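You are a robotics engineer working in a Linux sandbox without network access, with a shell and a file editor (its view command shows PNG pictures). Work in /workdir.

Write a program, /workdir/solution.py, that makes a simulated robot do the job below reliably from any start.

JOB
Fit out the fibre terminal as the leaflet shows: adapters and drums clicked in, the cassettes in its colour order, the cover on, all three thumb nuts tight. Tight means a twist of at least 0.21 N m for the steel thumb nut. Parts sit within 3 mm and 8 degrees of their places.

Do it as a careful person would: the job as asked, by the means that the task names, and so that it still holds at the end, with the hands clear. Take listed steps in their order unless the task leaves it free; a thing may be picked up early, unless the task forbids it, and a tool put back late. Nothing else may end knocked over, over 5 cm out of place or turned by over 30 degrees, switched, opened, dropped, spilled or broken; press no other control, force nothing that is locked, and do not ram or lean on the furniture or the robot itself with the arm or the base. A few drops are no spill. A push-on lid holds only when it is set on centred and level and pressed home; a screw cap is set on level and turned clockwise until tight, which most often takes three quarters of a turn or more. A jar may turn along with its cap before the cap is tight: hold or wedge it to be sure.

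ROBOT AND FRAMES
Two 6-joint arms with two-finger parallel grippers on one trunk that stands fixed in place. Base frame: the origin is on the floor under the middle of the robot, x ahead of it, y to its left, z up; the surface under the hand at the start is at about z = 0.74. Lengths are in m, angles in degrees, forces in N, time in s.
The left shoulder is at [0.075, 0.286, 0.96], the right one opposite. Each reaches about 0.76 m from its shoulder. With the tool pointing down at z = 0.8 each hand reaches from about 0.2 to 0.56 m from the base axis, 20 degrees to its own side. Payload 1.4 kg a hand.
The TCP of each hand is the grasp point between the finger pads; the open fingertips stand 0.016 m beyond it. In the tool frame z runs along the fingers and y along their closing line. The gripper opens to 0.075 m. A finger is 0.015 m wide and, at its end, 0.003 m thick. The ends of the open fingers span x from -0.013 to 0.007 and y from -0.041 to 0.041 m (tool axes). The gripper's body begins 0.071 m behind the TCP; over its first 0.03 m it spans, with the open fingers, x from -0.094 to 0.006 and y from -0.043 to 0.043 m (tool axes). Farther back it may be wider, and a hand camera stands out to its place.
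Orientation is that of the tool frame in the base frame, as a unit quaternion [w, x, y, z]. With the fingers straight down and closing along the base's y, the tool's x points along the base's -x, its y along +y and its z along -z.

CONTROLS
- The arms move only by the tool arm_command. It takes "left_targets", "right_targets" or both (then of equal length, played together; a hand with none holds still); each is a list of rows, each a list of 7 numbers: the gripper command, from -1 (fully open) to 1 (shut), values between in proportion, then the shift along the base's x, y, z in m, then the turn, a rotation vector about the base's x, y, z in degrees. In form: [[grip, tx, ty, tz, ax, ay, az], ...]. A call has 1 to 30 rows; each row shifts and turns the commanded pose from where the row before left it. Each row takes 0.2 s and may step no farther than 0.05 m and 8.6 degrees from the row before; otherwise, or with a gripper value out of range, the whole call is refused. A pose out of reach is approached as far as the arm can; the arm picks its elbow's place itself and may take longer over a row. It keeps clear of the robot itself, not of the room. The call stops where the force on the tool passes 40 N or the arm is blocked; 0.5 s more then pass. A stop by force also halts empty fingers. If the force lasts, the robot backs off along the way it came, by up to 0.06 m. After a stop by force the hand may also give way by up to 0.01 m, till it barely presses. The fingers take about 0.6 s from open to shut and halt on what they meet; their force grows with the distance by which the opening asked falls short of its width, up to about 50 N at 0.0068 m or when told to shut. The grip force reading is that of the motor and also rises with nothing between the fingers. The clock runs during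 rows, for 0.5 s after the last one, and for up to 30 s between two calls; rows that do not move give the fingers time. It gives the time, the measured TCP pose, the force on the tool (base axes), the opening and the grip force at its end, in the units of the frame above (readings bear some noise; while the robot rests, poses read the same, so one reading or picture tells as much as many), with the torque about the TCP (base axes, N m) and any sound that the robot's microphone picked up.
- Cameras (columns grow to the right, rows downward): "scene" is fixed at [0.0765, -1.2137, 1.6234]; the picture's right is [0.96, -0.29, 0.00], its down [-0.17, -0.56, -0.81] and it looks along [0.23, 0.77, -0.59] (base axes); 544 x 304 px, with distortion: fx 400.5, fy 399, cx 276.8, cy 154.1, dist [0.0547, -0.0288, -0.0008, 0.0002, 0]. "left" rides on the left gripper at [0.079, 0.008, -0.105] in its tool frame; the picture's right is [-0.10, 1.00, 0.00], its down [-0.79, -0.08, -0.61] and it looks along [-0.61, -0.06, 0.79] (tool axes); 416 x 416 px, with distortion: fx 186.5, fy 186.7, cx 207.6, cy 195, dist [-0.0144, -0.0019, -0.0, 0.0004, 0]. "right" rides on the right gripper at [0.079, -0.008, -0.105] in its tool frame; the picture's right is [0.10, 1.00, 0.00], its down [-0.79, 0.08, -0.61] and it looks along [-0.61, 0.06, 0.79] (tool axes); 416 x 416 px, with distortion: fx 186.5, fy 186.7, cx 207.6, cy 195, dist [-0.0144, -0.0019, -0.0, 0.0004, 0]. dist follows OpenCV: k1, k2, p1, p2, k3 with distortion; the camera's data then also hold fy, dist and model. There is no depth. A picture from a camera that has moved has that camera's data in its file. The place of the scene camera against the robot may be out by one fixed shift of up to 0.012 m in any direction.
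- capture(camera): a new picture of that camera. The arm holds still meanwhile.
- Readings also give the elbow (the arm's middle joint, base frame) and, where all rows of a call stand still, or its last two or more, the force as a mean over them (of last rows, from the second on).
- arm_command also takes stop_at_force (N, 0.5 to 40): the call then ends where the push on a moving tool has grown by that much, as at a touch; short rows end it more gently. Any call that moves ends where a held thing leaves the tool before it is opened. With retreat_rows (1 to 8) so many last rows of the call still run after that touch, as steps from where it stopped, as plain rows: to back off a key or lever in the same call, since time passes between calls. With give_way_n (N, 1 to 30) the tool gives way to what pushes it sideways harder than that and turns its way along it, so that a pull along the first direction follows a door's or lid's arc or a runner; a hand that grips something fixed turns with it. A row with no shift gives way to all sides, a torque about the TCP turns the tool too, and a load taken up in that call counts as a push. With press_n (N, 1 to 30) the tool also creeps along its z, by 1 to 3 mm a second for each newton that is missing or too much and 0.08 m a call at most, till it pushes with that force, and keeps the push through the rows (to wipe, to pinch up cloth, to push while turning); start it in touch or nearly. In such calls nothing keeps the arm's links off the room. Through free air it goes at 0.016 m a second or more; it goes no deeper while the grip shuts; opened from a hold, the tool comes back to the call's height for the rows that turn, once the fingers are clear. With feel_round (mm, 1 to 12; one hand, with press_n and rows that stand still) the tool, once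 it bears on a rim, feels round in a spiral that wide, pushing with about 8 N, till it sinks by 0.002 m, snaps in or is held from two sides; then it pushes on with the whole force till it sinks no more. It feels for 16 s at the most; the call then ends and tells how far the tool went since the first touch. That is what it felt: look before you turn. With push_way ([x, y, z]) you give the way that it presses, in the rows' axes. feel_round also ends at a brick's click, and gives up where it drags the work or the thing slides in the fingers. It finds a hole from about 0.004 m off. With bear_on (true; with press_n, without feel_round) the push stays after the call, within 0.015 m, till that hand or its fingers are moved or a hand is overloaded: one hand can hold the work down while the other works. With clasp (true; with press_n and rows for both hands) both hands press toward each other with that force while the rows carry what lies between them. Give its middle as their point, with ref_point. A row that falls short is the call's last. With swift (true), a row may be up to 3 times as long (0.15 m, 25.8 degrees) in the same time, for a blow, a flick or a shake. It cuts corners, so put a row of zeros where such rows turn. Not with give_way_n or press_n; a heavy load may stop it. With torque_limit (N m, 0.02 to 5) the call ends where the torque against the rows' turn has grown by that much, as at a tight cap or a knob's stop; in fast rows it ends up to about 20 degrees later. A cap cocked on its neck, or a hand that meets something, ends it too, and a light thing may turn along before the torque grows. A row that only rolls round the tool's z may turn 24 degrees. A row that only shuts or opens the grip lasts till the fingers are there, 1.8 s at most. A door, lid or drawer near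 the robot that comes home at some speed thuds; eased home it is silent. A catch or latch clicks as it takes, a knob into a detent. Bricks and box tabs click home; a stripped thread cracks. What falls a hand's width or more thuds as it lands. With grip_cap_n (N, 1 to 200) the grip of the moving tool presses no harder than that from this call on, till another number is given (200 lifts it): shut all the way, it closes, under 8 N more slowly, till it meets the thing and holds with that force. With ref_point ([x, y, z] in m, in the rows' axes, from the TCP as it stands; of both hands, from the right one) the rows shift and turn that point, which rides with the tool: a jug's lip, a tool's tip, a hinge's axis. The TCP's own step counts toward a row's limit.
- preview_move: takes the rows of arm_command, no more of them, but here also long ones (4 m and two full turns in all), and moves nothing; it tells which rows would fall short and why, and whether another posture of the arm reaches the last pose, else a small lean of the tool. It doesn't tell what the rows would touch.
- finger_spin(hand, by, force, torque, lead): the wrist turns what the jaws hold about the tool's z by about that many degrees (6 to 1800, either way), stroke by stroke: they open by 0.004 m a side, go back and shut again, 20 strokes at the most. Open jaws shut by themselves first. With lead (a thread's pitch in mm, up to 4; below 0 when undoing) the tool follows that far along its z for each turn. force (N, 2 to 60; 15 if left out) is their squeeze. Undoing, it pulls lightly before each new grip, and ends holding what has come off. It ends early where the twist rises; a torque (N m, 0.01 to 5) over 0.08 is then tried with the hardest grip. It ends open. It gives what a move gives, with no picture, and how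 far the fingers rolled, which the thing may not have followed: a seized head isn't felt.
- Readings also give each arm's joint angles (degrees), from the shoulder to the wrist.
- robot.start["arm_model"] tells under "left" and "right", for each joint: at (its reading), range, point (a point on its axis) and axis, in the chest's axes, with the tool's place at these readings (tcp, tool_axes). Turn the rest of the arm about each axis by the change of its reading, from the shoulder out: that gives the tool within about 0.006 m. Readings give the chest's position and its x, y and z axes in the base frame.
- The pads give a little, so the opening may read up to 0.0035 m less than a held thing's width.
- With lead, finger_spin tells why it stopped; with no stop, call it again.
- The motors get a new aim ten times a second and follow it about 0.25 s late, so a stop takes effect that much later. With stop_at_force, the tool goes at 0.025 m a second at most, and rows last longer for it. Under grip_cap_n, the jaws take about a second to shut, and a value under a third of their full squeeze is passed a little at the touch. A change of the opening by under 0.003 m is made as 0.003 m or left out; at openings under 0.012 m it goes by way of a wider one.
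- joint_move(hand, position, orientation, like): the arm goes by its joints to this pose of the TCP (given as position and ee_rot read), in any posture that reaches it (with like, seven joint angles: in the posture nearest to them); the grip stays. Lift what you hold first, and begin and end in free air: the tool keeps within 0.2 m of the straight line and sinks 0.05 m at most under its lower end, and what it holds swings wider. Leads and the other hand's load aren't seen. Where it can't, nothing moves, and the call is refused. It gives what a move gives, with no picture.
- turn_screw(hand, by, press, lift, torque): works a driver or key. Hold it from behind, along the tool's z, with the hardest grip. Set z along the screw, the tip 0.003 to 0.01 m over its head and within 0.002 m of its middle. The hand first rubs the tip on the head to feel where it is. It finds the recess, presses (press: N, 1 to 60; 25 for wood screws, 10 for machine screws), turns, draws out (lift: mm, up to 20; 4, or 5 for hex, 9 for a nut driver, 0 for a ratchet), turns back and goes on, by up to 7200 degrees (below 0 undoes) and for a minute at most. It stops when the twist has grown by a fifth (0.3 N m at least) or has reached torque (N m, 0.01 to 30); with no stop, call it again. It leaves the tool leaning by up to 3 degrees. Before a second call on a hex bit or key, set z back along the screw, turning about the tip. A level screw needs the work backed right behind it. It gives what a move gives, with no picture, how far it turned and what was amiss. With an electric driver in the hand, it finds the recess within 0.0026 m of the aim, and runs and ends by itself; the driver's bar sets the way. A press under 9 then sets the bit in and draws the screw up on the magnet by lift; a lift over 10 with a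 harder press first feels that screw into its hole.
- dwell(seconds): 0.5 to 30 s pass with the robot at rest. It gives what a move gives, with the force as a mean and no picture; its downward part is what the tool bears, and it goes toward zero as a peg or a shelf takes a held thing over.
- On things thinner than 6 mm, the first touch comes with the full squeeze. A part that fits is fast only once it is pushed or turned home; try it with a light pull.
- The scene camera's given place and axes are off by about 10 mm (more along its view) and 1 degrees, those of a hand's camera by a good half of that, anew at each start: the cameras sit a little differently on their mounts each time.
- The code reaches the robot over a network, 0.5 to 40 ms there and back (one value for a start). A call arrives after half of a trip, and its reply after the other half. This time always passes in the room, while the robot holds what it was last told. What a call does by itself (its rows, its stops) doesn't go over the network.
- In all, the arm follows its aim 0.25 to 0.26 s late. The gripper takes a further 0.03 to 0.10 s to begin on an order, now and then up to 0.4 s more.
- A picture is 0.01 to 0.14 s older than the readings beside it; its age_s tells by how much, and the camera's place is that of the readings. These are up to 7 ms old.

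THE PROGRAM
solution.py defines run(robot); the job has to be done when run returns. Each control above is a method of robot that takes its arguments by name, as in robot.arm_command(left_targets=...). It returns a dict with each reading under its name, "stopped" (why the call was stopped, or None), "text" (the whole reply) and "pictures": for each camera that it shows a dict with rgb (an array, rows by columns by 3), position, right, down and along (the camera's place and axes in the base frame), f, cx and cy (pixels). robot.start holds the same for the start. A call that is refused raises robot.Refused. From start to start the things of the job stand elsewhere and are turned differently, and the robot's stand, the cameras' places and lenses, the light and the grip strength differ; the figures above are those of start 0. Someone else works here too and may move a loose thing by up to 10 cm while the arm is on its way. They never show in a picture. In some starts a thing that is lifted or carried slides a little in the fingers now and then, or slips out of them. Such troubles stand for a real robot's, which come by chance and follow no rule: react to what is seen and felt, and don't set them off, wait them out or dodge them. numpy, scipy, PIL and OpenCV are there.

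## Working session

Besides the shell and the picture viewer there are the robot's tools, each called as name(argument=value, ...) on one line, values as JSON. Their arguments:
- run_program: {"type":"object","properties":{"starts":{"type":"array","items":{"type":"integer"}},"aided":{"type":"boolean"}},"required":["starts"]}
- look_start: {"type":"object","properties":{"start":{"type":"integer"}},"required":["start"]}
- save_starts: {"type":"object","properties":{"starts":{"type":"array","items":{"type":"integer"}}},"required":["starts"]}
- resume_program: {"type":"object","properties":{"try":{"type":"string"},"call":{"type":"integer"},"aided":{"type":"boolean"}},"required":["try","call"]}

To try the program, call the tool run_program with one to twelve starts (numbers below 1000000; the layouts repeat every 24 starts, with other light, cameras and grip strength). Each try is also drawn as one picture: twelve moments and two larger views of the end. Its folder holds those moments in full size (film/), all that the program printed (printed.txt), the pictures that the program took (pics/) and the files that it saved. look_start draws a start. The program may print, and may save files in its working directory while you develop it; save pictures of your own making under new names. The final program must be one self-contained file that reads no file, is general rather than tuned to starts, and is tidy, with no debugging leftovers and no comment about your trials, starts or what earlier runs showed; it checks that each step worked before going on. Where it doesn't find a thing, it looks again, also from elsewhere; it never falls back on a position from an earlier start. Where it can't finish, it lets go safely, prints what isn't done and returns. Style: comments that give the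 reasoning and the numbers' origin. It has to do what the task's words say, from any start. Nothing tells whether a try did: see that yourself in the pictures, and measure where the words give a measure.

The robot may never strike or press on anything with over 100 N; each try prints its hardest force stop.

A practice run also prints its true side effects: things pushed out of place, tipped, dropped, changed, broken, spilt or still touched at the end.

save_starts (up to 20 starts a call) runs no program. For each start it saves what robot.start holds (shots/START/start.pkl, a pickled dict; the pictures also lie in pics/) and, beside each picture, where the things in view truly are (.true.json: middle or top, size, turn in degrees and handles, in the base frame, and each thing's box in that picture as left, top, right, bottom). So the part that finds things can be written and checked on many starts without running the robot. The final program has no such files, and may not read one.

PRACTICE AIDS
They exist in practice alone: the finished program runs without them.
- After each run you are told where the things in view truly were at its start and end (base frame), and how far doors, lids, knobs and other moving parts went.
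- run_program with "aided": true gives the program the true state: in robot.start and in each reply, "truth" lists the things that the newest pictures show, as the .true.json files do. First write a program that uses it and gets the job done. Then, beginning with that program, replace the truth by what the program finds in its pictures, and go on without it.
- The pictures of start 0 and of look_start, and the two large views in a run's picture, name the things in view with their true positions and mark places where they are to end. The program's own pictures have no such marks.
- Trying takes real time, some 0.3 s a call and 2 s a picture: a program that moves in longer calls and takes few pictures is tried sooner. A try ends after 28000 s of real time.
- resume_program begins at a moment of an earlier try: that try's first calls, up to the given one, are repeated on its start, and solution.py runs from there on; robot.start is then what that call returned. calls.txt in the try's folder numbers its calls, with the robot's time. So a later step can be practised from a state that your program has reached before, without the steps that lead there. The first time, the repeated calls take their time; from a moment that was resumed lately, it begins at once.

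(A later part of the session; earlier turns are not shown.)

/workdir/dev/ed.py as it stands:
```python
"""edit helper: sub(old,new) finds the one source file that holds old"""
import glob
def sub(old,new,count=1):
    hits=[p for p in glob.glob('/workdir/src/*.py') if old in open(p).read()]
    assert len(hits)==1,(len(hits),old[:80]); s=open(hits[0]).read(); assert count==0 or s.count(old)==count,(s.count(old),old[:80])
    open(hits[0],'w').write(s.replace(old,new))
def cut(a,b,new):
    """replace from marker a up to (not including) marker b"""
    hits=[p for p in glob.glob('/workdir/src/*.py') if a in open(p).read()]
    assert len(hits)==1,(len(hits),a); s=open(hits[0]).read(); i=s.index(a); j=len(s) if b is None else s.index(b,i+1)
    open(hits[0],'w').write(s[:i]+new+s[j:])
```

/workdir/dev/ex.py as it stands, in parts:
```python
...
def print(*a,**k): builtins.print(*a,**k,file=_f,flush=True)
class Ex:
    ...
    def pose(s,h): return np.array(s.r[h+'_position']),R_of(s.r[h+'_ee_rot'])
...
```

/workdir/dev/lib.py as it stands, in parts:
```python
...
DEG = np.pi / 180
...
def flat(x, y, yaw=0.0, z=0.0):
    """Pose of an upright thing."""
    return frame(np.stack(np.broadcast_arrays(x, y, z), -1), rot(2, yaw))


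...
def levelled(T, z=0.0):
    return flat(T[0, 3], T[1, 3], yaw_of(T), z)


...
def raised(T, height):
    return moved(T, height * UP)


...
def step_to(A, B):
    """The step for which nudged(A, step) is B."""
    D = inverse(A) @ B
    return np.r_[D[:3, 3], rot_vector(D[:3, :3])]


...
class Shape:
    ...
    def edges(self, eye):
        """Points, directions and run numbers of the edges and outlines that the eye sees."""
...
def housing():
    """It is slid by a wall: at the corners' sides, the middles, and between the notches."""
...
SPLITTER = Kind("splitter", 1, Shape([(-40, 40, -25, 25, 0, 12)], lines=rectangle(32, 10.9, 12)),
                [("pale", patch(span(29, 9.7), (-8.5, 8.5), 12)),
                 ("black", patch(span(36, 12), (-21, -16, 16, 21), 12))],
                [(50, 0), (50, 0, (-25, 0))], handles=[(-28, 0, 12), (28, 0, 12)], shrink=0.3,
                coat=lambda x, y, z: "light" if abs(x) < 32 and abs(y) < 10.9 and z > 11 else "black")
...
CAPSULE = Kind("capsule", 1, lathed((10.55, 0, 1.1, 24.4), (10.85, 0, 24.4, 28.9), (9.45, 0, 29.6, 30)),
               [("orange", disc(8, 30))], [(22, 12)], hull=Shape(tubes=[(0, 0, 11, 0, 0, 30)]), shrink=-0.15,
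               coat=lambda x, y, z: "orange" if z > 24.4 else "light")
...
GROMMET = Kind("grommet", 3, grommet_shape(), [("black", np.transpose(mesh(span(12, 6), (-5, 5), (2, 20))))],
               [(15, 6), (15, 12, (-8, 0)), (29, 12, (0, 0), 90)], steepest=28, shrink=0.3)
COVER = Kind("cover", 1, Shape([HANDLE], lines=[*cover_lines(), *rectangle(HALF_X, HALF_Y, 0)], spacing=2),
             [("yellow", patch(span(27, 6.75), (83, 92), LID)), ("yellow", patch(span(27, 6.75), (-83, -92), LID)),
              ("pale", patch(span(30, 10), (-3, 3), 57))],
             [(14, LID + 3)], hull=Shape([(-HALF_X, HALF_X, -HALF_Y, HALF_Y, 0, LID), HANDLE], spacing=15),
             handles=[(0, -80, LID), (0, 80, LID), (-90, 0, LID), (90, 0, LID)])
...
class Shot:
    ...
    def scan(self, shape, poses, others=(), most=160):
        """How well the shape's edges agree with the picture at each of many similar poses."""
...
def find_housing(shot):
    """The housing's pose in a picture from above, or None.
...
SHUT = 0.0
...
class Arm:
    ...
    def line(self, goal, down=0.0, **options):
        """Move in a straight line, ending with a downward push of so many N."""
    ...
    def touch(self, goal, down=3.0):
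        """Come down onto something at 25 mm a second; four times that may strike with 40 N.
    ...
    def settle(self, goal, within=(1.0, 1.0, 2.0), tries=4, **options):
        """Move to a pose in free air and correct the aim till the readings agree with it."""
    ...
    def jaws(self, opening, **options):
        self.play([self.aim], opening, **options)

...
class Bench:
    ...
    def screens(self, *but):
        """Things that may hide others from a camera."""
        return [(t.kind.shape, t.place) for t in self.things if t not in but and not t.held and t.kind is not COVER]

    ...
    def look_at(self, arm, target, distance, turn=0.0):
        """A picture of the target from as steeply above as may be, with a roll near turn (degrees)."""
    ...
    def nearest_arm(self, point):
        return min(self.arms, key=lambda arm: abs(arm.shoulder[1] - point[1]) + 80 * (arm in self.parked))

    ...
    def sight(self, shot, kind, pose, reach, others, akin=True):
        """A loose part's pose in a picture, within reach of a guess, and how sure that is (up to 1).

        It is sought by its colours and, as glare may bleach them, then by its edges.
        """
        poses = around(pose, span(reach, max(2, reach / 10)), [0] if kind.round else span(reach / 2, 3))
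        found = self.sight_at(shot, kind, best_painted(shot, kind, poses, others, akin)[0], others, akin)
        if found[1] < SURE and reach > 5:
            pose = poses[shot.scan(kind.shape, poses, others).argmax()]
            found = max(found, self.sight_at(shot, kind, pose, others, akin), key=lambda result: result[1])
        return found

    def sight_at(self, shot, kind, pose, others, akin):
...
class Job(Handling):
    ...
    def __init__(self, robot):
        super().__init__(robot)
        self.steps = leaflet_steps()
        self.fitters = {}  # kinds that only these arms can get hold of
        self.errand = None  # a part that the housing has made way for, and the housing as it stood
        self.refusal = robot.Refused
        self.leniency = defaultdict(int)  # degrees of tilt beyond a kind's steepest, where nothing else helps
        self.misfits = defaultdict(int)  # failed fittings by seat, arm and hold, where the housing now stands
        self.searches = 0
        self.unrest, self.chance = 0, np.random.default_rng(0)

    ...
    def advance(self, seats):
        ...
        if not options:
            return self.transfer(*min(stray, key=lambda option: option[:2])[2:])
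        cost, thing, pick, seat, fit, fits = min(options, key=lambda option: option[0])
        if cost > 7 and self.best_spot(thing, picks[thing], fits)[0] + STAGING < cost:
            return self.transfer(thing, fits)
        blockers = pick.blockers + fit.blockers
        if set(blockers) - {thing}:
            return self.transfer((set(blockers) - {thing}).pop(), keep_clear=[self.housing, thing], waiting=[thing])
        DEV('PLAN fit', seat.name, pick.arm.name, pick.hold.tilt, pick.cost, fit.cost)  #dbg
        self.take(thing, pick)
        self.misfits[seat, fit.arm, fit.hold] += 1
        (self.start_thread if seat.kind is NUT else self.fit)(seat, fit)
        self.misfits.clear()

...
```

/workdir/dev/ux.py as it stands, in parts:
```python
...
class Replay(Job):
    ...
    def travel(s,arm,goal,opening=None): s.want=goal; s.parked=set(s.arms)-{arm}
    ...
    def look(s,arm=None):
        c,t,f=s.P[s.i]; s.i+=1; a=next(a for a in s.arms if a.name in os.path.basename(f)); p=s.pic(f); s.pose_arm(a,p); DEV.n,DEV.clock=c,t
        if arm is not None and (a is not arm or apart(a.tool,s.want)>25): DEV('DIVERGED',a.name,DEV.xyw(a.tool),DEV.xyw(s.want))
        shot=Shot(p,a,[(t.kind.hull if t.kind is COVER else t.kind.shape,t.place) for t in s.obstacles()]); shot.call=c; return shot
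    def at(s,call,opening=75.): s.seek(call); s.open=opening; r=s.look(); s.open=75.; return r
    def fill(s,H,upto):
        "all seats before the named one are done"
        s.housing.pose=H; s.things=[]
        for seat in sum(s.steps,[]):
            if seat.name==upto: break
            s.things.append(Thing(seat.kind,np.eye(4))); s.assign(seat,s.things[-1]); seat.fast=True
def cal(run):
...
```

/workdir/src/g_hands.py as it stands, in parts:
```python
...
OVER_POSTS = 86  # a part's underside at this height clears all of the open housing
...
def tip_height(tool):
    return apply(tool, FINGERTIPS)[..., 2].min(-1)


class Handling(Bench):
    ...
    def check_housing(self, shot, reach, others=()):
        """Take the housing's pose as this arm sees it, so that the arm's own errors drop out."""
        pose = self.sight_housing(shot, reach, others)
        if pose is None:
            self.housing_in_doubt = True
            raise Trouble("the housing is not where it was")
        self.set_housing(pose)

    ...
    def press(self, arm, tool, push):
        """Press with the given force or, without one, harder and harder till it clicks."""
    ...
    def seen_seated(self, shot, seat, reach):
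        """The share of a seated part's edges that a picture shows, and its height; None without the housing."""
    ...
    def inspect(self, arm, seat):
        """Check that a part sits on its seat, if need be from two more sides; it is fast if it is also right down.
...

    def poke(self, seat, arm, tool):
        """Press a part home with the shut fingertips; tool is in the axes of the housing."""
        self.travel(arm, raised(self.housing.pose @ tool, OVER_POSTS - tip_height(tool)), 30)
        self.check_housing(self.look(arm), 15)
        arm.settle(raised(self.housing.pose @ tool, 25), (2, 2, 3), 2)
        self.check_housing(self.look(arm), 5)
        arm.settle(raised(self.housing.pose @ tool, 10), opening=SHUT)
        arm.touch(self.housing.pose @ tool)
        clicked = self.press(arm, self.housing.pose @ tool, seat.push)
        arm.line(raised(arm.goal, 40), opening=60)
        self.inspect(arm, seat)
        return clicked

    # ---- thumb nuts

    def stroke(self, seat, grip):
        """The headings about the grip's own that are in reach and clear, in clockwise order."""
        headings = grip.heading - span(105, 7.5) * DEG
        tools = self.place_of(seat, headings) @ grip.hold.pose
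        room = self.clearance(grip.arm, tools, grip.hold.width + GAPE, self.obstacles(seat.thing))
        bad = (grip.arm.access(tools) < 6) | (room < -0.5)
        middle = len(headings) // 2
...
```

```bash
cd /workdir/dev; export OMP_NUM_THREADS=1; cat > /tmp/e.py <<'E'
from ed import *
sub('''        It is sought by its colours and, as glare may bleach them, then by its edges.
''','''        It is sought by its colours and, as glare may bleach them, then by its edges. In deep
        shade, where neither stands out, it may still be made out at the guess itself.
''')
sub('''            pose = poses[shot.scan(kind.shape, poses, others).argmax()]
            found = max(found, self.sight_at(shot, kind, pose, others, akin), key=lambda result: result[1])
''','''            for guess in (poses[shot.scan(kind.shape, poses, others).argmax()], pose):
                found = max(found, self.sight_at(shot, kind, guess, others, akin), key=lambda result: result[1])
''')
cut('''    def poke(self, seat, arm, tool):''','''    # ---- thumb nuts''','''    def review(self, seats):
        """Whether these parts, which only rest on their seats, are still there; a jolt may have thrown them off.
        One picture that shows a part in place will do, and from afar it may seem a little higher."""
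        arm, target = self.nearest_arm(self.housing.pose[:3, 3]), self.housing.pose[:3, 3]
        for turn in (0, 60, -60):
            shot = self.look_at(arm, target, 230, turn)
            sightings = {seat: self.seen_seated(shot, seat, 15) or (0, 0) for seat in seats}
            seats = [seat for seat, (share, height) in sightings.items() if share < 0.53 or height > 3.5]
            if not seats:
                return True
            target = seats[0].thing.pose[:3, 3]
        for seat in seats:
            self.inspect(arm, seat)
        return all(seat.fast for seat in seats)

    def poke(self, seat, arm, tool):
        """Press a part home with the shut fingertips; tool is in the axes of the housing.
        The part may have stuck at the top of its guides, so the jaws only move above that."""
        def above(height):
            return raised(self.housing.pose @ tool, seat.depth + height)

        self.travel(arm, above(max(OVER_POSTS - tip_height(tool) - seat.depth, 30)), 30)
        self.check_housing(self.look(arm), 15)
        arm.settle(above(16), (2, 2, 3), 2)
        self.check_housing(self.look(arm), 5)
        arm.settle(above(6), opening=SHUT)
        arm.touch(above(-seat.depth))
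        clicked = self.press(arm, above(-seat.depth), seat.push)
        arm.line(raised(arm.goal, max(seat.depth + 20, 40)))
        arm.jaws(60)
        self.inspect(arm, seat)
        return clicked

''')
sub('''        DEV('PLAN fit', seat.name''','''        if seat.kind is COVER and self.reviews < 3:  # the last chance to put something right inside
            self.reviews += 1
            if not self.review([t.seat for t in self.things if t.seat and t.kind in (SPLITTER, CAPSULE, GROMMET)]):
                return
        DEV('PLAN fit', seat.name''')
sub('''        self.searches = 0
''','''        self.searches = self.reviews = 0
''')
E
PYTHONPATH=.:$PYTHONPATH python /tmp/e.py; ../build; grep -n "def poke" -B2 -A22 ../src/g_hands.py | tail -8; cat > /tmp/g6.py <<'E'
from ux import *
import io,time,sys
run=sys.argv[1]; j=cal(run); DEV.f=io.StringIO()
if run.endswith('417'):
    j.fill(flat(480,-72,25*DEG),'grommet 3'); up=flat(362,-174,-139*DEG)
    for c in (1184,1196,1208,1220,1232,1244,1293,1297):
        s=j.at(c,29.); P,sure=j.sight(s,GROMMET,up,24 if c<1297 else 6,j.screens()); print('sight',c,DEV.six(step_to(up,P)),round(sure,2))
    calls,upto=(1405,1412,1415,1418,1437,1488,1491,1503,1525,1529,1570,1748,1751,1754),'grommet 3'
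else:
    calls,upto=[p[0] for p in j.P if 1395<=p[0]<1520][:22],'grommet 1'
seats=[s for s in sum(j.steps,[]) if s.kind in(SPLITTER,CAPSULE,GROMMET)]
for c in calls:
    s=j.at(c); H=find_housing(s)
    if H is None: print(c,'no housing'); continue
    j.fill(levelled(H),upto); row=[]
    for seat in seats:
        if seat.thing in j.things:
            r=j.seen_seated(s,seat,15); row.append(f'{seat.name} '+('-' if r is None else f'{r[0]:.2f}/{r[1]:.1f}')+f' d{np.linalg.norm((s.pose-seat.thing.pose)[:3,3]):.0f}')
    print(c,*row,sep=' | ')
E
PYTHONPATH=.:$PYTHONPATH python /tmp/g6.py 035_start417 > /tmp/o1 2>&1 & PYTHONPATH=.:$PYTHONPATH python /tmp/g6.py 035_start415; wait; cat /tmp/o1
```

```text
433-        self.inspect(arm, seat)
434-        return clicked
435-
436-    # ---- thumb nuts
437-
438-    def stroke(self, seat, grip):
439-        """The headings about the grip's own that are in reach and clear, in clockwise order."""
440-        headings = grip.heading - span(105, 7.5) * DEG
1395 no housing
1398 no housing
1401 no housing
1404 | splitter 0.95/-0.3 d377 | capsule 0.62/-4.4 d345
1408 | splitter 0.94/0.0 d321 | capsule 0.39/4.8 d274
1412 no housing
1421 no housing
1424 | splitter 0.66/6.6 d308 | capsule 0.45/6.0 d264
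1427 no housing
1430 no housing
1433 no housing
1436 no housing
1439 | splitter 0.31/0.5 d331 | capsule 0.21/-3.6 d269
1442 no housing
1445 no housing
1454 no housing
1457 no housing
1460 no housing
1463 no housing
1466 | splitter 0.74/0.1 d326 | capsule 0.17/1.7 d270
1469 no housing
1473 no housing
sight 1184 [-1.4 -1.2  0.   0.   0.  -0.2] 0.38
sight 1196 [-1.2 -1.5  0.   0.   0.   1.6] 0.48
sight 1208 [-1.1 -1.1  0.   0.   0.  -0.8] 0.43
sight 1220 [-3.6 33.2  0.   0.   0.  -3.7] 0.34
sight 1232 [-0.7 -1.3  0.   0.   0.  -0.3] 0.4
sight 1244 [-0.9 -1.4  0.   0.   0.   0.6] 0.31
sight 1293 [-1.  -1.5  0.   0.   0.   1.1] 0.43
sight 1297 [-0.5 -1.3  0.   0.   0.  -0.3] 0.31
1405 no housing
1412 no housing
1415 no housing
1418 no housing
1437 no housing
1488 no housing
1491 no housing
1503 no housing
1525 no housing
1529 no housing
1570 no housing
1748 no housing
1751 no housing
1754 | splitter 0.94/-0.3 d418 | capsule 0.79/0.0 d385 | grommet 1 0.75/0.7 d366 | grommet 2 0.62/-1.6 d400
```

```bash
cd /workdir; ls; wc -l src/* final.py; grep -n "def review" -A45 src/g_hands.py; grep -n "def agrees\|agrees" -n src/*.py
```

```text
__pycache__
build
dev
final.py
pics
runs
shots
solution.py
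src
src_ctx3
start0
v
versions
   193 src/a_base.py
   118 src/b_shapes.py
   274 src/c_parts.py
   530 src/d_vision.py
   255 src/e_arm.py
   488 src/f_bench.py
   655 src/g_hands.py
   684 src/h_plan.py
  3135 final.py
  6332 total
403:    def review(self, seats):
404-        """Whether these parts, which only rest on their seats, are still there; a jolt may have thrown them off.
405-        One picture that shows a part in place will do, and from afar it may seem a little higher."""
406-        arm, target = self.nearest_arm(self.housing.pose[:3, 3]), self.housing.pose[:3, 3]
407-        for turn in (0, 60, -60):
408-            shot = self.look_at(arm, target, 230, turn)
409-            sightings = {seat: self.seen_seated(shot, seat, 15) or (0, 0) for seat in seats}
410-            seats = [seat for seat, (share, height) in sightings.items() if share < 0.53 or height > 3.5]
411-            if not seats:
412-                return True
413-            target = seats[0].thing.pose[:3, 3]
414-        for seat in seats:
415-            self.inspect(arm, seat)
416-        return all(seat.fast for seat in seats)
417-
418-    def poke(self, seat, arm, tool):
419-        """Press a part home with the shut fingertips; tool is in the axes of the housing.
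420-        The part may have stuck at the top of its guides, so the jaws only move above that."""
421-        def above(height):
422-            return raised(self.housing.pose @ tool, seat.depth + height)
423-
424-        self.travel(arm, above(max(OVER_POSTS - tip_height(tool) - seat.depth, 30)), 30)
425-        self.check_housing(self.look(arm), 15)
426-        arm.settle(above(16), (2, 2, 3), 2)
427-        self.check_housing(self.look(arm), 5)
428-        arm.settle(above(6), opening=SHUT)
429-        arm.touch(above(-seat.depth))
430-        clicked = self.press(arm, above(-seat.depth), seat.push)
431-        arm.line(raised(arm.goal, max(seat.depth + 20, 40)))
432-        arm.jaws(60)
433-        self.inspect(arm, seat)
434-        return clicked
435-
436-    # ---- thumb nuts
437-
438-    def stroke(self, seat, grip):
439-        """The headings about the grip's own that are in reach and clear, in clockwise order."""
440-        headings = grip.heading - span(105, 7.5) * DEG
441-        tools = self.place_of(seat, headings) @ grip.hold.pose
442-        room = self.clearance(grip.arm, tools, grip.hold.width + GAPE, self.obstacles(seat.thing))
443-        bad = (grip.arm.access(tools) < 6) | (room < -0.5)
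444-        middle = len(headings) // 2
445-        bad[middle - 3:middle + 4] = False
446-        runs = np.cumsum(bad)
447-        DEV('stroke', headings[(runs == runs[middle]) & ~bad][[0, -1]] / DEG, grip.heading / DEG, grip.hold.tilt)  #dbg
448-        return headings[(runs == runs[middle]) & ~bad]
src/g_hands.py:47:        agrees = thing.proven and sureness > 0.33 + apart(pose, thing.pose) / 150
src/g_hands.py:48:        if sureness < least and not agrees:
src/g_hands.py:50:        thing.pose = pose if sureness > SURE or agrees else thing.pose
```

```bash
cd /workdir; cat src/h_plan.py
```

```text
# ---------------------------------------------------------------- planning
#
# Ways to do a thing are compared by cost. One unit is about what ten degrees of
# tilt, 10 mm less leeway or 1.5 mm less room add to the risk.

STAGING, CLEARING = 5.0, 6.0  # costs of putting a part down on the way, and of moving another aside
SPARE = 7  # leeway that fitting needs: the two arms see a place up to so many mm apart


def effort(arm, hold, tools, spare=0.0):
    """Cost of these tool poses for the arm alone; infinite with less than spare leeway."""
    leeway = arm.access(tools) - spare
    cost = abs(hold.tilt - 8) / 10 + 1.5 * hold.rough + np.maximum(20 - leeway, 0) / 10
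    return np.where(leeway > 0, cost, np.inf)


def crowding(room):
    return np.where(room > 0, 0.7 * np.maximum(4 - room, 0), np.inf)


def over_stroke(costs):
    """A nut needs strokes of 60 degrees about a heading, and is sooner done with 120."""
    def worst(steps):
        return np.max([np.roll(costs, i, -1) for i in range(-steps, steps + 1)], 0)

    return np.minimum(worst(2) + 1.5, worst(4))


def pinches(thing, mount):
    """Holds on a fallen part, each with a cost. All have the jaws nearly square to two of its faces.

    The part is let go at another tilt, which turns it towards upright; from there it has
    to right itself, or be taken again. The less it leans and the less it falls, the better.
    Unless its middle is well over its underside it topples onto a side, and well beyond
    a right angle it only falls back on its head.
    """
    kind, R = thing.kind, thing.lie[:3, :3]
    body = (kind.skin[0] - kind.middle) @ R.T
    centre = apply(thing.lie, kind.middle)[2]
    floor = thing.ground - thing.pose[2, 3]
    tilts = np.arange(-63, 50, 7)
    turns = pointing(0, tilts * DEG)
    tips = (FINGERTIPS @ turns.transpose(0, 2, 1))[..., 2].min(1)
    hand = hand_points(WIDEST, mount)
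    hand = hand[hand[:, 2] < 0]
    margin = 4 + 0.04 * np.linalg.norm(hand - TIP[:3, 3], axis=1)
    least = tips - ((hand @ turns.transpose(0, 2, 1))[..., 2] - margin).min(1)
    for heading in range(0, 360, 10):
        across = rot(2, heading * DEG)[:, 1]
        faces = abs(across @ R)
        skew = np.arccos(min(max(np.hypot(*faces[:2]), faces[2]) if kind.round else faces.max(), 1)) / DEG
        width = np.ptp(body @ across) + 1
        if skew > 22 or width > 64:
            continue
        for tilt, depth in itertools.product((-24, -12, 0, 12, 24, 36, 46), (7, 1)):
            hold = Hold(width, max(centre - depth, floor + 0.5), tilt, [heading])
            hold.slack = np.clip(width - 6, 4, 11)
            part = inverse(hold.poses[0]) @ thing.lie
            up = turns[:, 2] @ part[:3, :3]
            topples = np.hypot(*(up[:, :2] / kind.half).T) > 0.9 * up[:, 2] / kind.middle[2]
            lean = np.maximum(np.arccos(np.clip(up[:, 2], -1, 1)) / DEG, 90 * topples)
            hang = np.maximum(tips - (apply(part, kind.skin[0]) @ turns[:, 2].T).min(0), 0)
            costs = lean / 12 + 5 * (lean > 106) + np.maximum(least - hang, 0) / 12 + abs(tilts - 8) / 40
            i = costs.argmin()
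            hold.release = Hold(width, max(least[i], hang[i]) + 2, tilts[i], kind.holds[0].headings / DEG)
            yield hold, costs[i] + skew / 8 + (depth < 5)


class Job(Handling):
    """Decides, again after every action, what brings the leaflet's next step nearer."""

    def __init__(self, robot):
        super().__init__(robot)
        self.steps = leaflet_steps()
        self.fitters = {}  # kinds that only these arms can get hold of
        self.errand = None  # a part that the housing has made way for, and the housing as it stood
        self.refusal = robot.Refused
        self.leniency = defaultdict(int)  # degrees of tilt beyond a kind's steepest, where nothing else helps
        self.misfits = defaultdict(int)  # failed fittings by seat, arm and hold, where the housing now stands
        self.searches = self.reviews = 0
        self.unrest, self.chance = 0, np.random.default_rng(0)

    def varied(self, costs):
        """After setbacks the costs get a random share, so that the same attempt is not repeated."""
        return costs + 0.8 * min(self.unrest, 4) * self.chance.random(np.shape(costs))

    def open_steps(self):
        steps = [[seat for seat in step if not seat.fast] for step in self.steps]
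        return [step for step in steps if step]

    # ---- grips

    def rated(self, arm, tools, opening, costs, own=None, ignored=()):
        """These costs with those of the hand's surroundings, and the loose things in its way."""
        costs, good, blockers = costs.copy(), np.flatnonzero(np.isfinite(costs)), defaultdict(list)
        movable = [thing for thing in self.loose if thing is not own and thing not in ignored]
        room = self.clearance(arm, tools[good], opening, self.obstacles(*movable, *ignored), own)
        good, room = good[room > 0], room[room > 0]
        costs[np.setdiff1d(np.arange(len(costs)), good)] = np.inf
        for thing in movable:
            if len(good) and apart(tools[good], thing.pose).min() < thing.kind.radius + 150:
                free = self.clearance(arm, tools[good], opening, [thing], own)
                room = np.where(free > 0, np.minimum(room, free), room)
                for i in good[free <= 0]:
                    blockers[i].append(thing)
                    costs[i] += CLEARING
        costs[good] += crowding(room)
        return costs, blockers

    def grips(self, holds, pose, gape, own=None, spare=0.0, strokes=False, ignored=()):
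        """The best grip for each arm and hold on a part at this pose, the cheapest first."""
        found = []
        for arm, hold in itertools.product(self.arms, holds):
            tools = pose @ hold.poses
            costs = effort(arm, hold, tools, spare)
            costs, blockers = self.rated(arm, tools, min(hold.width + gape, WIDEST), costs, own, ignored)
            costs = over_stroke(costs) if strokes else costs
            costs = self.varied(costs + abs(backward(arm.shoulder, tools)[0][:, 5]) / (120 * DEG))
            i = costs.argmin()
            if np.isfinite(costs[i]):
                found.append(Grip(costs[i], arm, hold, hold.headings[i], blockers[i]))
        return sorted(found, key=lambda grip: grip.cost)

    def picks(self, thing):
        if not thing.fallen:
            return self.grips(thing.kind.holds, thing.pose, GAPE, thing)
        costs = dict(pinches(thing, self.arms[0].mount))
        picks = [grip._replace(cost=grip.cost / 2 + costs[grip.hold])
                 for grip in self.grips(costs, thing.pose, GAPE, thing)]
        return sorted(picks, key=lambda grip: grip.cost)[:4]

    def fitting_holds(self, kind):
        return [hold for hold in kind.holds if not hold.rough and hold.tilt <= kind.steepest + self.leniency[kind]]

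    def fits(self, seat):
        fits = self.grips(self.fitting_holds(seat.kind), self.place_of(seat, 0), RELEASE,
                          spare=SPARE, strokes=seat.kind is NUT, ignored=[seat.thing])
        tried = [(fit, self.misfits[seat, fit.arm, fit.hold]) for fit in fits]
        return sorted((fit._replace(cost=fit.cost + 2.5 * n) for fit, n in tried if n < 3), key=lambda fit: fit.cost)

    # ---- moving parts about

    def free_spots(self, thing, keep_clear=()):
        """Poses on the table with room for a part, and a cost for being tight, far or near the edge."""
        kind = thing.kind
        yaws = [0] if kind.round else np.arange(0, 180, 22.5) * DEG
        spots = flat(*mesh(np.arange(self.table[0][0] + 30, 640, 25), span(620, 25), yaws))
        spots = spots[self.on_table(kind, spots) > (-20 if kind is COVER else 15)]
        for old in thing.former + [thing.pose] * (not thing.held):
            turn = abs(wrapped(yaw_of(spots) - yaw_of(old), np.pi)) * (not kind.round)
            spots = spots[(apart(spots, old) > 30) | (turn > 15 * DEG)]
        room = np.full(len(spots), 80.0)
        for other in self.obstacles(thing) + list(keep_clear):
            room = np.minimum(room, other.gap(kind, spots))
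            spots, room = spots[room > 14], room[room > 14]
        brink = kind.small * np.maximum(60 - self.on_table(kind, spots), 0) / 25  # if dropped, it may roll off
        return spots, self.varied(np.maximum(45 - room, 0) / 12 + brink + apart(spots, thing.pose) / 400)

    def best_spot(self, thing, picks, fits, keep_clear=()):
        """The cheapest (cost, pick, pose) to put a part down so that one of the fits can follow, or
        at least so that their arm can fetch it. Without fits, either arm should be able to."""
        spots, base = self.free_spots(thing, keep_clear)
        own = [fit.arm for fit in fits] or self.arms
        nexts = [(fit.arm, fit.hold, fit.cost) for fit in fits]
        nexts += [(arm, hold, 2 * STAGING * bool(fits)) for arm in set(own) for hold in thing.kind.holds[1:len(TILTS)]]
        efforts, checked = {}, {}

        def hoped(arm, hold):
            if (arm, hold) not in efforts:
                efforts[arm, hold] = effort(arm, hold, spots[:, None] @ hold.poses, spare=8)
            return efforts[arm, hold].min(1)

        def actual(arm, hold, i):
            if (arm, hold, i) not in checked:
                tools, opening = spots[i] @ hold.poses, hold.width + GAPE + 4
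                costs, blockers = self.rated(arm, tools, opening, efforts[arm, hold][i], thing, [thing])
                costs[list(blockers)] = np.inf
                checked[arm, hold, i] = costs.min(), hold.headings[costs.argmin()]
            return checked[arm, hold, i]

        # Reach alone gives a least cost for all at once; the room for the hand is checked from the best on.
        firsts = np.array([pick.cost + base + hoped(pick.arm, pick.hold.release) for pick in picks])
        seconds = np.array([extra + hoped(arm, hold) for arm, hold, extra in nexts])
        best = (np.inf, None, None)
        for _ in range(600 if len(spots) else 0):
            totals = firsts.min(0) + seconds.min(0)
            i = totals.argmin()
            if totals[i] >= best[0] - 0.3:
                break
            a, b = firsts[:, i].argmin(), seconds[:, i].argmin()
            cost, heading = actual(picks[a].arm, picks[a].hold.release, i)
            firsts[a, i] = picks[a].cost + base[i] + cost
            seconds[b, i] = nexts[b][2] + actual(*nexts[b][:2], i)[0]
            if firsts[a, i] + seconds[b, i] < best[0]:
                best = (firsts[a, i] + seconds[b, i], picks[a], spots[i] @ flat(0, 0, heading))
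        return best

    def best_rake(self, thing):
        """The cheapest (cost, arm, tool, shift, blockers) to draw a part towards an arm."""
        kind, options = thing.kind, []
        # A tall part rolls over rather than slides, so it is only raked when it is far off.
        far = min(apart(thing.pose, frame(arm.shoulder)) for arm in self.arms) > 560
        for arm in self.arms if far or not kind.tall else ():
            home = (arm.shoulder - thing.pose[:3, 3]) * [1, 1, 0]
            heading, distance = np.arctan2(-home[1], -home[0]), np.linalg.norm(home)
            points = apply(thing.pose, kind.handles)
            point = points[np.argmax(points @ home)]
            # A small part tips least if the fingers come over its far edge, and draw it straight.
            yaw, tilt, roll, over = mesh(heading + span(20, 20) * DEG, np.arange(10, 67, 8) * DEG,
                                         span(84, 28) * DEG, (0, 0.5, 1) if kind.small else [0])
            tools = frame(R=pointing(yaw, tilt, roll)) @ inverse(TIP)
            beyond = np.outer(over, -home / distance * kind.half.min())
            tools = moved(tools, point + beyond - np.outer(tip_height(tools), UP))
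            awkward = tilt / DEG / 15 + 3 * kind.small * (1 - over)
            for turn, length in itertools.product(span(20 if kind.small else 60, 20) * DEG, (45, 90, 135)):
                shift = rot(2, turn) @ home * length / distance
                gain = min(distance - np.linalg.norm(home - shift), distance - 480)
                swept = self.trail(thing, point, shift)
                hit = [t for t in self.obstacles(thing) if t.hinders(kind, swept, 8)]
                edge = self.on_table(kind, swept)
                if gain < 15 or not set(hit) <= set(self.loose) or edge.min() < min(10, edge[0] - 4):
                    continue
                leeway = np.minimum(arm.leeway(tools), arm.leeway(moved(tools, shift)))
                costs = np.where(leeway > 0, awkward + np.maximum(15 - leeway, 0) / 8, np.inf)
                costs[np.argsort(costs)[24:]] = np.inf
                blockers = defaultdict(list)
                for share in (0, 0.5, 1):
                    costs, more = self.rated(arm, raised(moved(tools, share * shift), 4), SHUT, costs, ignored=[thing])
                    for i, things in more.items():
                        blockers[i] += things
                i = costs.argmin()
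                cost = costs[i] + CLEARING * len(hit) + max(40 - edge[-1], 0) / 10 - gain / 25
                options.append((self.varied(cost), arm, tools[i], shift, hit + blockers[i]))
        return min(options, key=lambda option: option[0], default=(np.inf,) * 5)

    @staticmethod
    def trail(thing, point, shift):
        """Poses of a part that is drawn by a point: it trails behind like a cart."""
        poses, count = [thing.pose], int(np.linalg.norm(shift) / 9)
        for _ in range(count):
            lever = (point - poses[-1][:3, 3]) * [1, 1, 0]
            turn = np.cross(lever, shift / count)[2] / (lever @ lever + 0.6 * thing.kind.radius ** 2)
            poses.append(frame(point + shift / count) @ flat(0, 0, turn) @ frame(-point) @ poses[-1])
            point = point + shift / count
        return np.array(poses)

    def transfer(self, thing, fits=(), keep_clear=(), waiting=()):
        """One action towards having the part at a better place. Those waiting for that
        are not moved for it in turn."""
        waiting = [thing, *waiting]
        if len(waiting) > 6:
            raise Trouble(f"too much is in the way of the {waiting[-1].kind.name}")
        picks = [pick for pick in self.picks(thing) if not set(waiting) & set(pick.blockers)]
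        cost, pick, spot = self.best_spot(thing, picks, fits, keep_clear) if picks else (np.inf, None, None)
        if pick and not pick.blockers:
            DEV('PLAN stage', thing.kind.name, pick.arm.name, pick.hold.tilt, DEV.xyw(thing.pose), '->', DEV.xyw(spot), cost)  #dbg
            thing.former.append(thing.pose)
            self.errand = self.errand if self.errand and self.errand[0].kind is not thing.kind else None
            self.take(thing, pick)
            return self.put(pick.arm, spot)
        if picks and not pick and fits and not {pick.arm for pick in picks} & {fit.arm for fit in fits}:
            # There is no room to pass it over, so the housing comes to an arm that can take it.
            self.fitters[thing.kind] = {pick.arm for pick in picks}
< truncated lines 266-407 >
... return

    def best_slide(self, path, waiting):
        """The grip on the housing that serves best along the path, and for how many of its poses."""
        options = []
        for arm, hold in itertools.product(self.arms, BY_HANDLE if self.covered else HOUSING.holds):
            for heading, pose in zip(hold.headings, hold.poses):
                tools = path @ pose
                inside = [t for t in self.obstacles() if t.seat or self.housing in (t, t.base)]
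                room = self.clearance(arm, tools[:1], hold.width + 20, inside)
                costs = effort(arm, hold, tools, spare=8) + crowding(room)
                count = int(np.isfinite(costs).cumprod().sum())
                if count > 1:
                    costs, blockers = self.rated(arm, tools[:count], hold.width + 20, costs[:count], ignored=inside)
                    count = int(np.isfinite(costs).cumprod().sum())
                    count = min([i for i in blockers if i > 1] + [count])
                if count > 1 and not set(blockers[0] + blockers[1]) & set(waiting):
                    # A pull or push through the middle turns the housing least against the pads.
                    way = (path[count - 1] - path[0])[:2, 3]
                    lever = (tools[0] - path[0])[:2, 3]
                    skew = abs(lever[0] * way[1] - lever[1] * way[0]) / (np.linalg.norm(way) + 40)
                    cost = self.varied(costs[:count].mean() + skew / 50 + 8 * (1 - count / len(path)))
                    options.append((Grip(cost, arm, hold, heading, blockers[0] + blockers[1]), count))
        if not options:
            raise Trouble("the housing cannot be held")
        return min(options, key=lambda option: option[0].cost)

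    # ---- missing parts

    def find_lost(self):
        if self.housing_in_doubt:
            self.seek_housing(self.nearest_arm(self.housing.pose[:3, 3]))
            self.housing_in_doubt = False
        if self.lost:
            thing, self.lost, known = self.lost, None, len(self.things)
            self.look_for(thing.kind, thing.pose[:3, 3] * [1, 1, 0])
            if len(self.things) == known:  # unknown, it might be run into
                self.search(thing.kind)

    def look_for(self, kind, place):
        """Look round a place for a part, standing or else fallen."""
        arm, shots, known = self.nearest_arm(place), [], sum(t.kind is kind for t in self.things)
        for turn in (0, 60, -60):
            shots.append(self.look_at(arm, place, 245, turn))
            self.take_stock(shots[-1:], close=True)
            if sum(t.kind is kind for t in self.things) > known:
                return self.tumbled.discard(kind)
        studs = [seat for seat in self.open_steps()[0] if seat.kind is kind is NUT]
        if kind is COVER or any(self.holds_nut(seat, shots) for seat in studs):
            return
        pose = self.hunt(kind, place, shots)
        if pose is not None:
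            self.enter(kind, pose)

    def holds_nut(self, seat, shots):
        """Whether a missing nut has stayed on this stud, where its colour does not give it away.
        Up to 0.6 of its edges are found on a bare stud, too."""
        if seat.thing:
            return False
        self.things.append(Thing(NUT, seat.pose))
        self.assign(seat, self.things[-1])
        if np.mean(sorted((self.seen_seated(shot, seat, 15) or [0])[0] for shot in shots)[1:]) < 0.63:
            self.forget(seat.thing)
        else:
            self.tumbled.discard(NUT)
        return bool(seat.thing)

    def enter(self, kind, pose):
        """Take note of a part that has been found after a fall. It may have fallen onto its seat."""
        thing, middle = Thing(kind, levelled(pose), proven=True), apply(pose, kind.middle)
        self.things.append(thing)
        self.tumbled.discard(kind)
        upright = pose[2, 2] > np.cos(15 * DEG)
        for seat in self.open_steps()[0]:
            x, y, z = apply(inverse(self.place_of(seat, 0)), middle) - kind.middle
            square = kind.round or abs(wrapped(yaw_of(pose) - yaw_of(self.housing.pose), np.pi)) < 8 * DEG
            there = np.hypot(x, y) < 3.5 and z < seat.depth + 4
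            if seat.kind is kind and not seat.thing and upright and square and there:
                return self.assign(seat, thing)
        thing.base = next((base for base in self.bases if base.kind.beyond(base.pose, middle) < 0), None)
        if thing.base or not upright:
            thing.pose = flat(*middle[:2], yaw_of(pose), apply(pose, kind.skin[0])[:, 2].max() - kind.height)
            thing.lie = inverse(thing.pose) @ pose

    def search(self, kind):
        """Look over the whole table for a part, and closer where something odd shows.
        After each third search in vain the housing is moved, as it may hide a small part."""
        shots, known = self.survey(), len(self.things)
        self.take_stock(shots)
        if len(self.things) == known and kind is not COVER:
            clues = self.clues(shots, kind)
            for clue in clues:  # the grey floor looks like steel, and the table's edges are known to 15 mm
                clue.keep_to(np.add(self.table[0], 15), np.add(self.table[1], -15))
            for point in self.suspects(clues, np.r_[np.mean(self.table, 0), 0], 640, 4):
                if len(self.things) == known:
                    self.look_for(kind, point * [1, 1, 0])
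        if len(self.things) == known:
            self.searches += 1
            if self.searches % 3 == 0 and kind.small:
                self.mirages = []
                rear = apply(self.housing.pose, HOUSING.corners)[:, 0].max()
                self.relocate(away_from=[Thing(NUT, flat(rear, self.housing.pose[1, 3]))])
            raise Trouble(f"the {kind.name} is not to be seen")

    # ---- the job

    def advance(self, seats):
        """One action for these seats, which may be fitted in any order."""
        self.find_lost()
        for thing in self.things:
            if thing.fallen:
                return self.transfer(thing)
        for seat in seats:
            if seat.thing:
                return self.secure(seat)
        if self.errand:
            wanted, place = self.errand
            near = [t for t in self.loose if t.kind is wanted.kind and apart(t.pose, wanted.pose) < 200]
            if near:
                return self.transfer(min(near, key=lambda t: apart(t.pose, wanted.pose)), keep_clear=[place])
            self.errand = None
        if seats[0].kind is COVER:  # once it is on, the housing is twice as high and hard to move
            if NUT in self.missing:
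                return self.search(NUT)
            margin = [Thing(HOUSING, moved(self.housing.pose, 35 * way)) for way in circle(4)]
            for thing in (thing for thing in self.loose if thing.kind is NUT):
                if self.housing.gap(NUT, thing.pose[None])[0] < 35 or not self.picks(thing):
                    return self.transfer(thing, keep_clear=margin)
        options, stray = [], []
        picks = {thing: self.picks(thing) for thing in self.loose if any(seat.kind is thing.kind for seat in seats)}
        if not picks:
            return self.search(seats[0].kind)
        for order, seat in enumerate(seats):
            fits = self.fits(seat)
            if seat.kind is COVER and not all(self.fits(nut) for nut in self.steps[-1]):
                continue
            for thing in picks:
                if thing.kind is seat.kind and fits:
                    stray.append((not picks[thing], fits[0].cost, thing, fits))
                    options += [(pick.cost + fit.cost + 0.3 * order, thing, pick, seat, fit, fits)
                                for pick, fit in itertools.product(picks[thing], fits)
                                if pick.arm is fit.arm and pick.hold is fit.hold]
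        if not stray:  # what is out of reach is drawn in first, or the housing might come to stand before it
            far = [thing for thing in picks if not picks[thing] and thing.kind is not COVER]
            return self.transfer(far[0]) if far else self.relocate()
        if not options:
            return self.transfer(*min(stray, key=lambda option: option[:2])[2:])
        cost, thing, pick, seat, fit, fits = min(options, key=lambda option: option[0])
        if cost > 7 and self.best_spot(thing, picks[thing], fits)[0] + STAGING < cost:
            return self.transfer(thing, fits)
        blockers = pick.blockers + fit.blockers
        if set(blockers) - {thing}:
            return self.transfer((set(blockers) - {thing}).pop(), keep_clear=[self.housing, thing], waiting=[thing])
        if seat.kind is COVER and self.reviews < 3:  # the last chance to put something right inside
            self.reviews += 1
            if not self.review([t.seat for t in self.things if t.seat and t.kind in (SPLITTER, CAPSULE, GROMMET)]):
                return
        DEV('PLAN fit', seat.name, pick.arm.name, pick.hold.tilt, pick.cost, fit.cost)  #dbg
        self.take(thing, pick)
        self.misfits[seat, fit.arm, fit.hold] += 1
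        (self.start_thread if seat.kind is NUT else self.fit)(seat, fit)
        self.misfits.clear()

    def secure(self, seat):
        """Press home a part that is on its seat but has not clicked or is not right down."""
        if seat.kind is NUT:
            fits = [fit for fit in self.fits(seat) if not fit.blockers]
            if not fits:
                return self.relocate()
            self.misfits[seat, fits[0].arm, fits[0].hold] += 1
            self.screw(seat, fits[0])
            return self.misfits.clear()
        options = []
        for arm in self.arms:
            yaw, tilt = mesh(np.arange(0, 360, 15) * DEG, np.array([0, 8, 16, 24]) * DEG)
            tools = frame(R=pointing(yaw, tilt)) @ inverse(TIP)
            tools = seat.pose @ moved(tools, seat.kind.button - np.outer(tip_height(tools), UP))
            world = self.housing.pose @ tools
            leeway = arm.leeway(world)
            costs = np.where(leeway > 0, tilt / DEG / 10 + np.maximum(20 - leeway, 0) / 10, np.inf)
            costs = self.varied(self.rated(arm, raised(world, 3), SHUT, costs, ignored=[seat.thing])[0])
            options.append((costs.min(), arm, tools[costs.argmin()]))
        cost, arm, tool = min(options, key=lambda option: option[0])
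        if not np.isfinite(cost):
            return self.relocate()
        seat.tries += 1
        clicked = self.poke(seat, arm, tool)
        # A part that is right down and has borne the hardest push twice cannot click any more.
        seat.fast = seat.fast and (clicked or seat.tries > 1)

    def recover(self):
        """Put down whatever is held. What is caught stays where it is, or it would lift the housing."""
        for arm in (arm for arm in self.arms if not arm.thing and arm.asked == SHUT):
            arm.jaws(arm.opening + GAPE)  # they may have caught something
        for arm in (arm for arm in self.arms if arm.thing):
            if arm.opening < arm.hold.width - 7:
                self.dropped(arm)
            thing, seat, self.engaged = arm.thing, self.engaged, None
            if seat and thing.kind is NUT and self.on_stud(seat, arm):  # it may have taken its thread
                return self.let_go(arm, seat)
            if arm.load[2, 3] < OVER_POSTS - 10:
                start = arm.goal = arm.tool
                with contextlib.suppress(Stopped):
                    arm.line(raised(start, 17))
                DEV('test lift', arm.tool[2, 3] - start[2, 3])  #dbg
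                if arm.tool[2, 3] - start[2, 3] < 7:
                    arm.line(start)
                    self.let_go(arm, seat)
                    return None if seat else self.lose_sight(thing, tumbled=True)
            spot = self.best_spot(thing, [Grip(0, arm, arm.hold, 0, [])], ())[2]
            self.put(arm, self.taken_from if spot is None else spot)

    def get_bearings(self):
        """Map the table and all that is loose on it, with a second round if something is missing or doubtful."""
        if self.table:
            self.seek_housing(self.nearest_arm(self.housing.pose[:3, 3]))
        else:
            self.calibrate()
        shots = self.survey()
        standing = [thing for thing in self.loose if not thing.fallen]
        self.things = [thing for thing in self.things if thing not in standing]
        self.map_table(shots)
        self.take_stock(shots, least=0.35)
        if self.missing:
            self.take_stock(shots + self.survey())
        # A big part that has not shown this time is still likeliest to be where it was.
        self.things += [thing for thing in standing if not thing.kind.small and thing.kind in self.missing]

    def attempt(self, action):
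        """Whether the action went through without a setback. A picture with nothing
        usable in it is one too: it ends in an empty selection or a singular fit."""
        try:
            action()
            return True
        except (Trouble, self.refusal, ValueError, IndexError, cv2.error) as trouble:
            isinstance(trouble, (Trouble, self.refusal)) or DEV.crash()  #dbg
            print("Setback:", trouble)
            DEV('TROUBLE', trouble)  #dbg
            self.unrest += 1
            return False
        except Exception:  #dbg
            DEV.crash()  #dbg
            self.unrest += 1  #dbg

    def work(self):
        """Go on till all is done, or till 30 actions or 25 minutes have brought no part home.
        One part takes some 2 minutes, and 10 if the housing has to be moved for it."""
        if not any(self.attempt(self.get_bearings) for _ in range(3)):
            return
        idle, done, since = 0, 0, self.time
        while self.open_steps() and idle < 30 and self.time < since + 25 * 60:
            if self.attempt(self.recover):
                # When nothing has worked for long, the map itself may be wrong.
                stale = idle in (12, 22) and self.unrest > 8
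                self.attempt(self.get_bearings if stale else lambda: self.advance(self.open_steps()[0]))
            count = sum(seat.fast for step in self.steps for seat in step)
            idle, self.unrest = idle + 1, self.unrest + 0.5 * (idle > 6)
            if count > done:
                idle, done, since, self.unrest, self.housing.former = 0, count, self.time, 0, []

    def finish(self):
        """Leave nothing in the hands, and both of them clear of the work."""
        any(self.attempt(self.recover) for _ in range(3))
        for arm in self.arms:
            any(self.attempt(lambda: self.park(arm)) for _ in range(2))


def run(robot):
    robot = DEV.watch(robot)  #dbg
    job = Job(robot)
    DEV.job(job)  #dbg
    try:
        job.work()
    finally:
        job.finish()
    left = [seat.name for step in job.open_steps() for seat in step]
    print("Not done: " + ", ".join(left) if left else "The terminal is fitted out.")
    DEV.save()  #dbg
```

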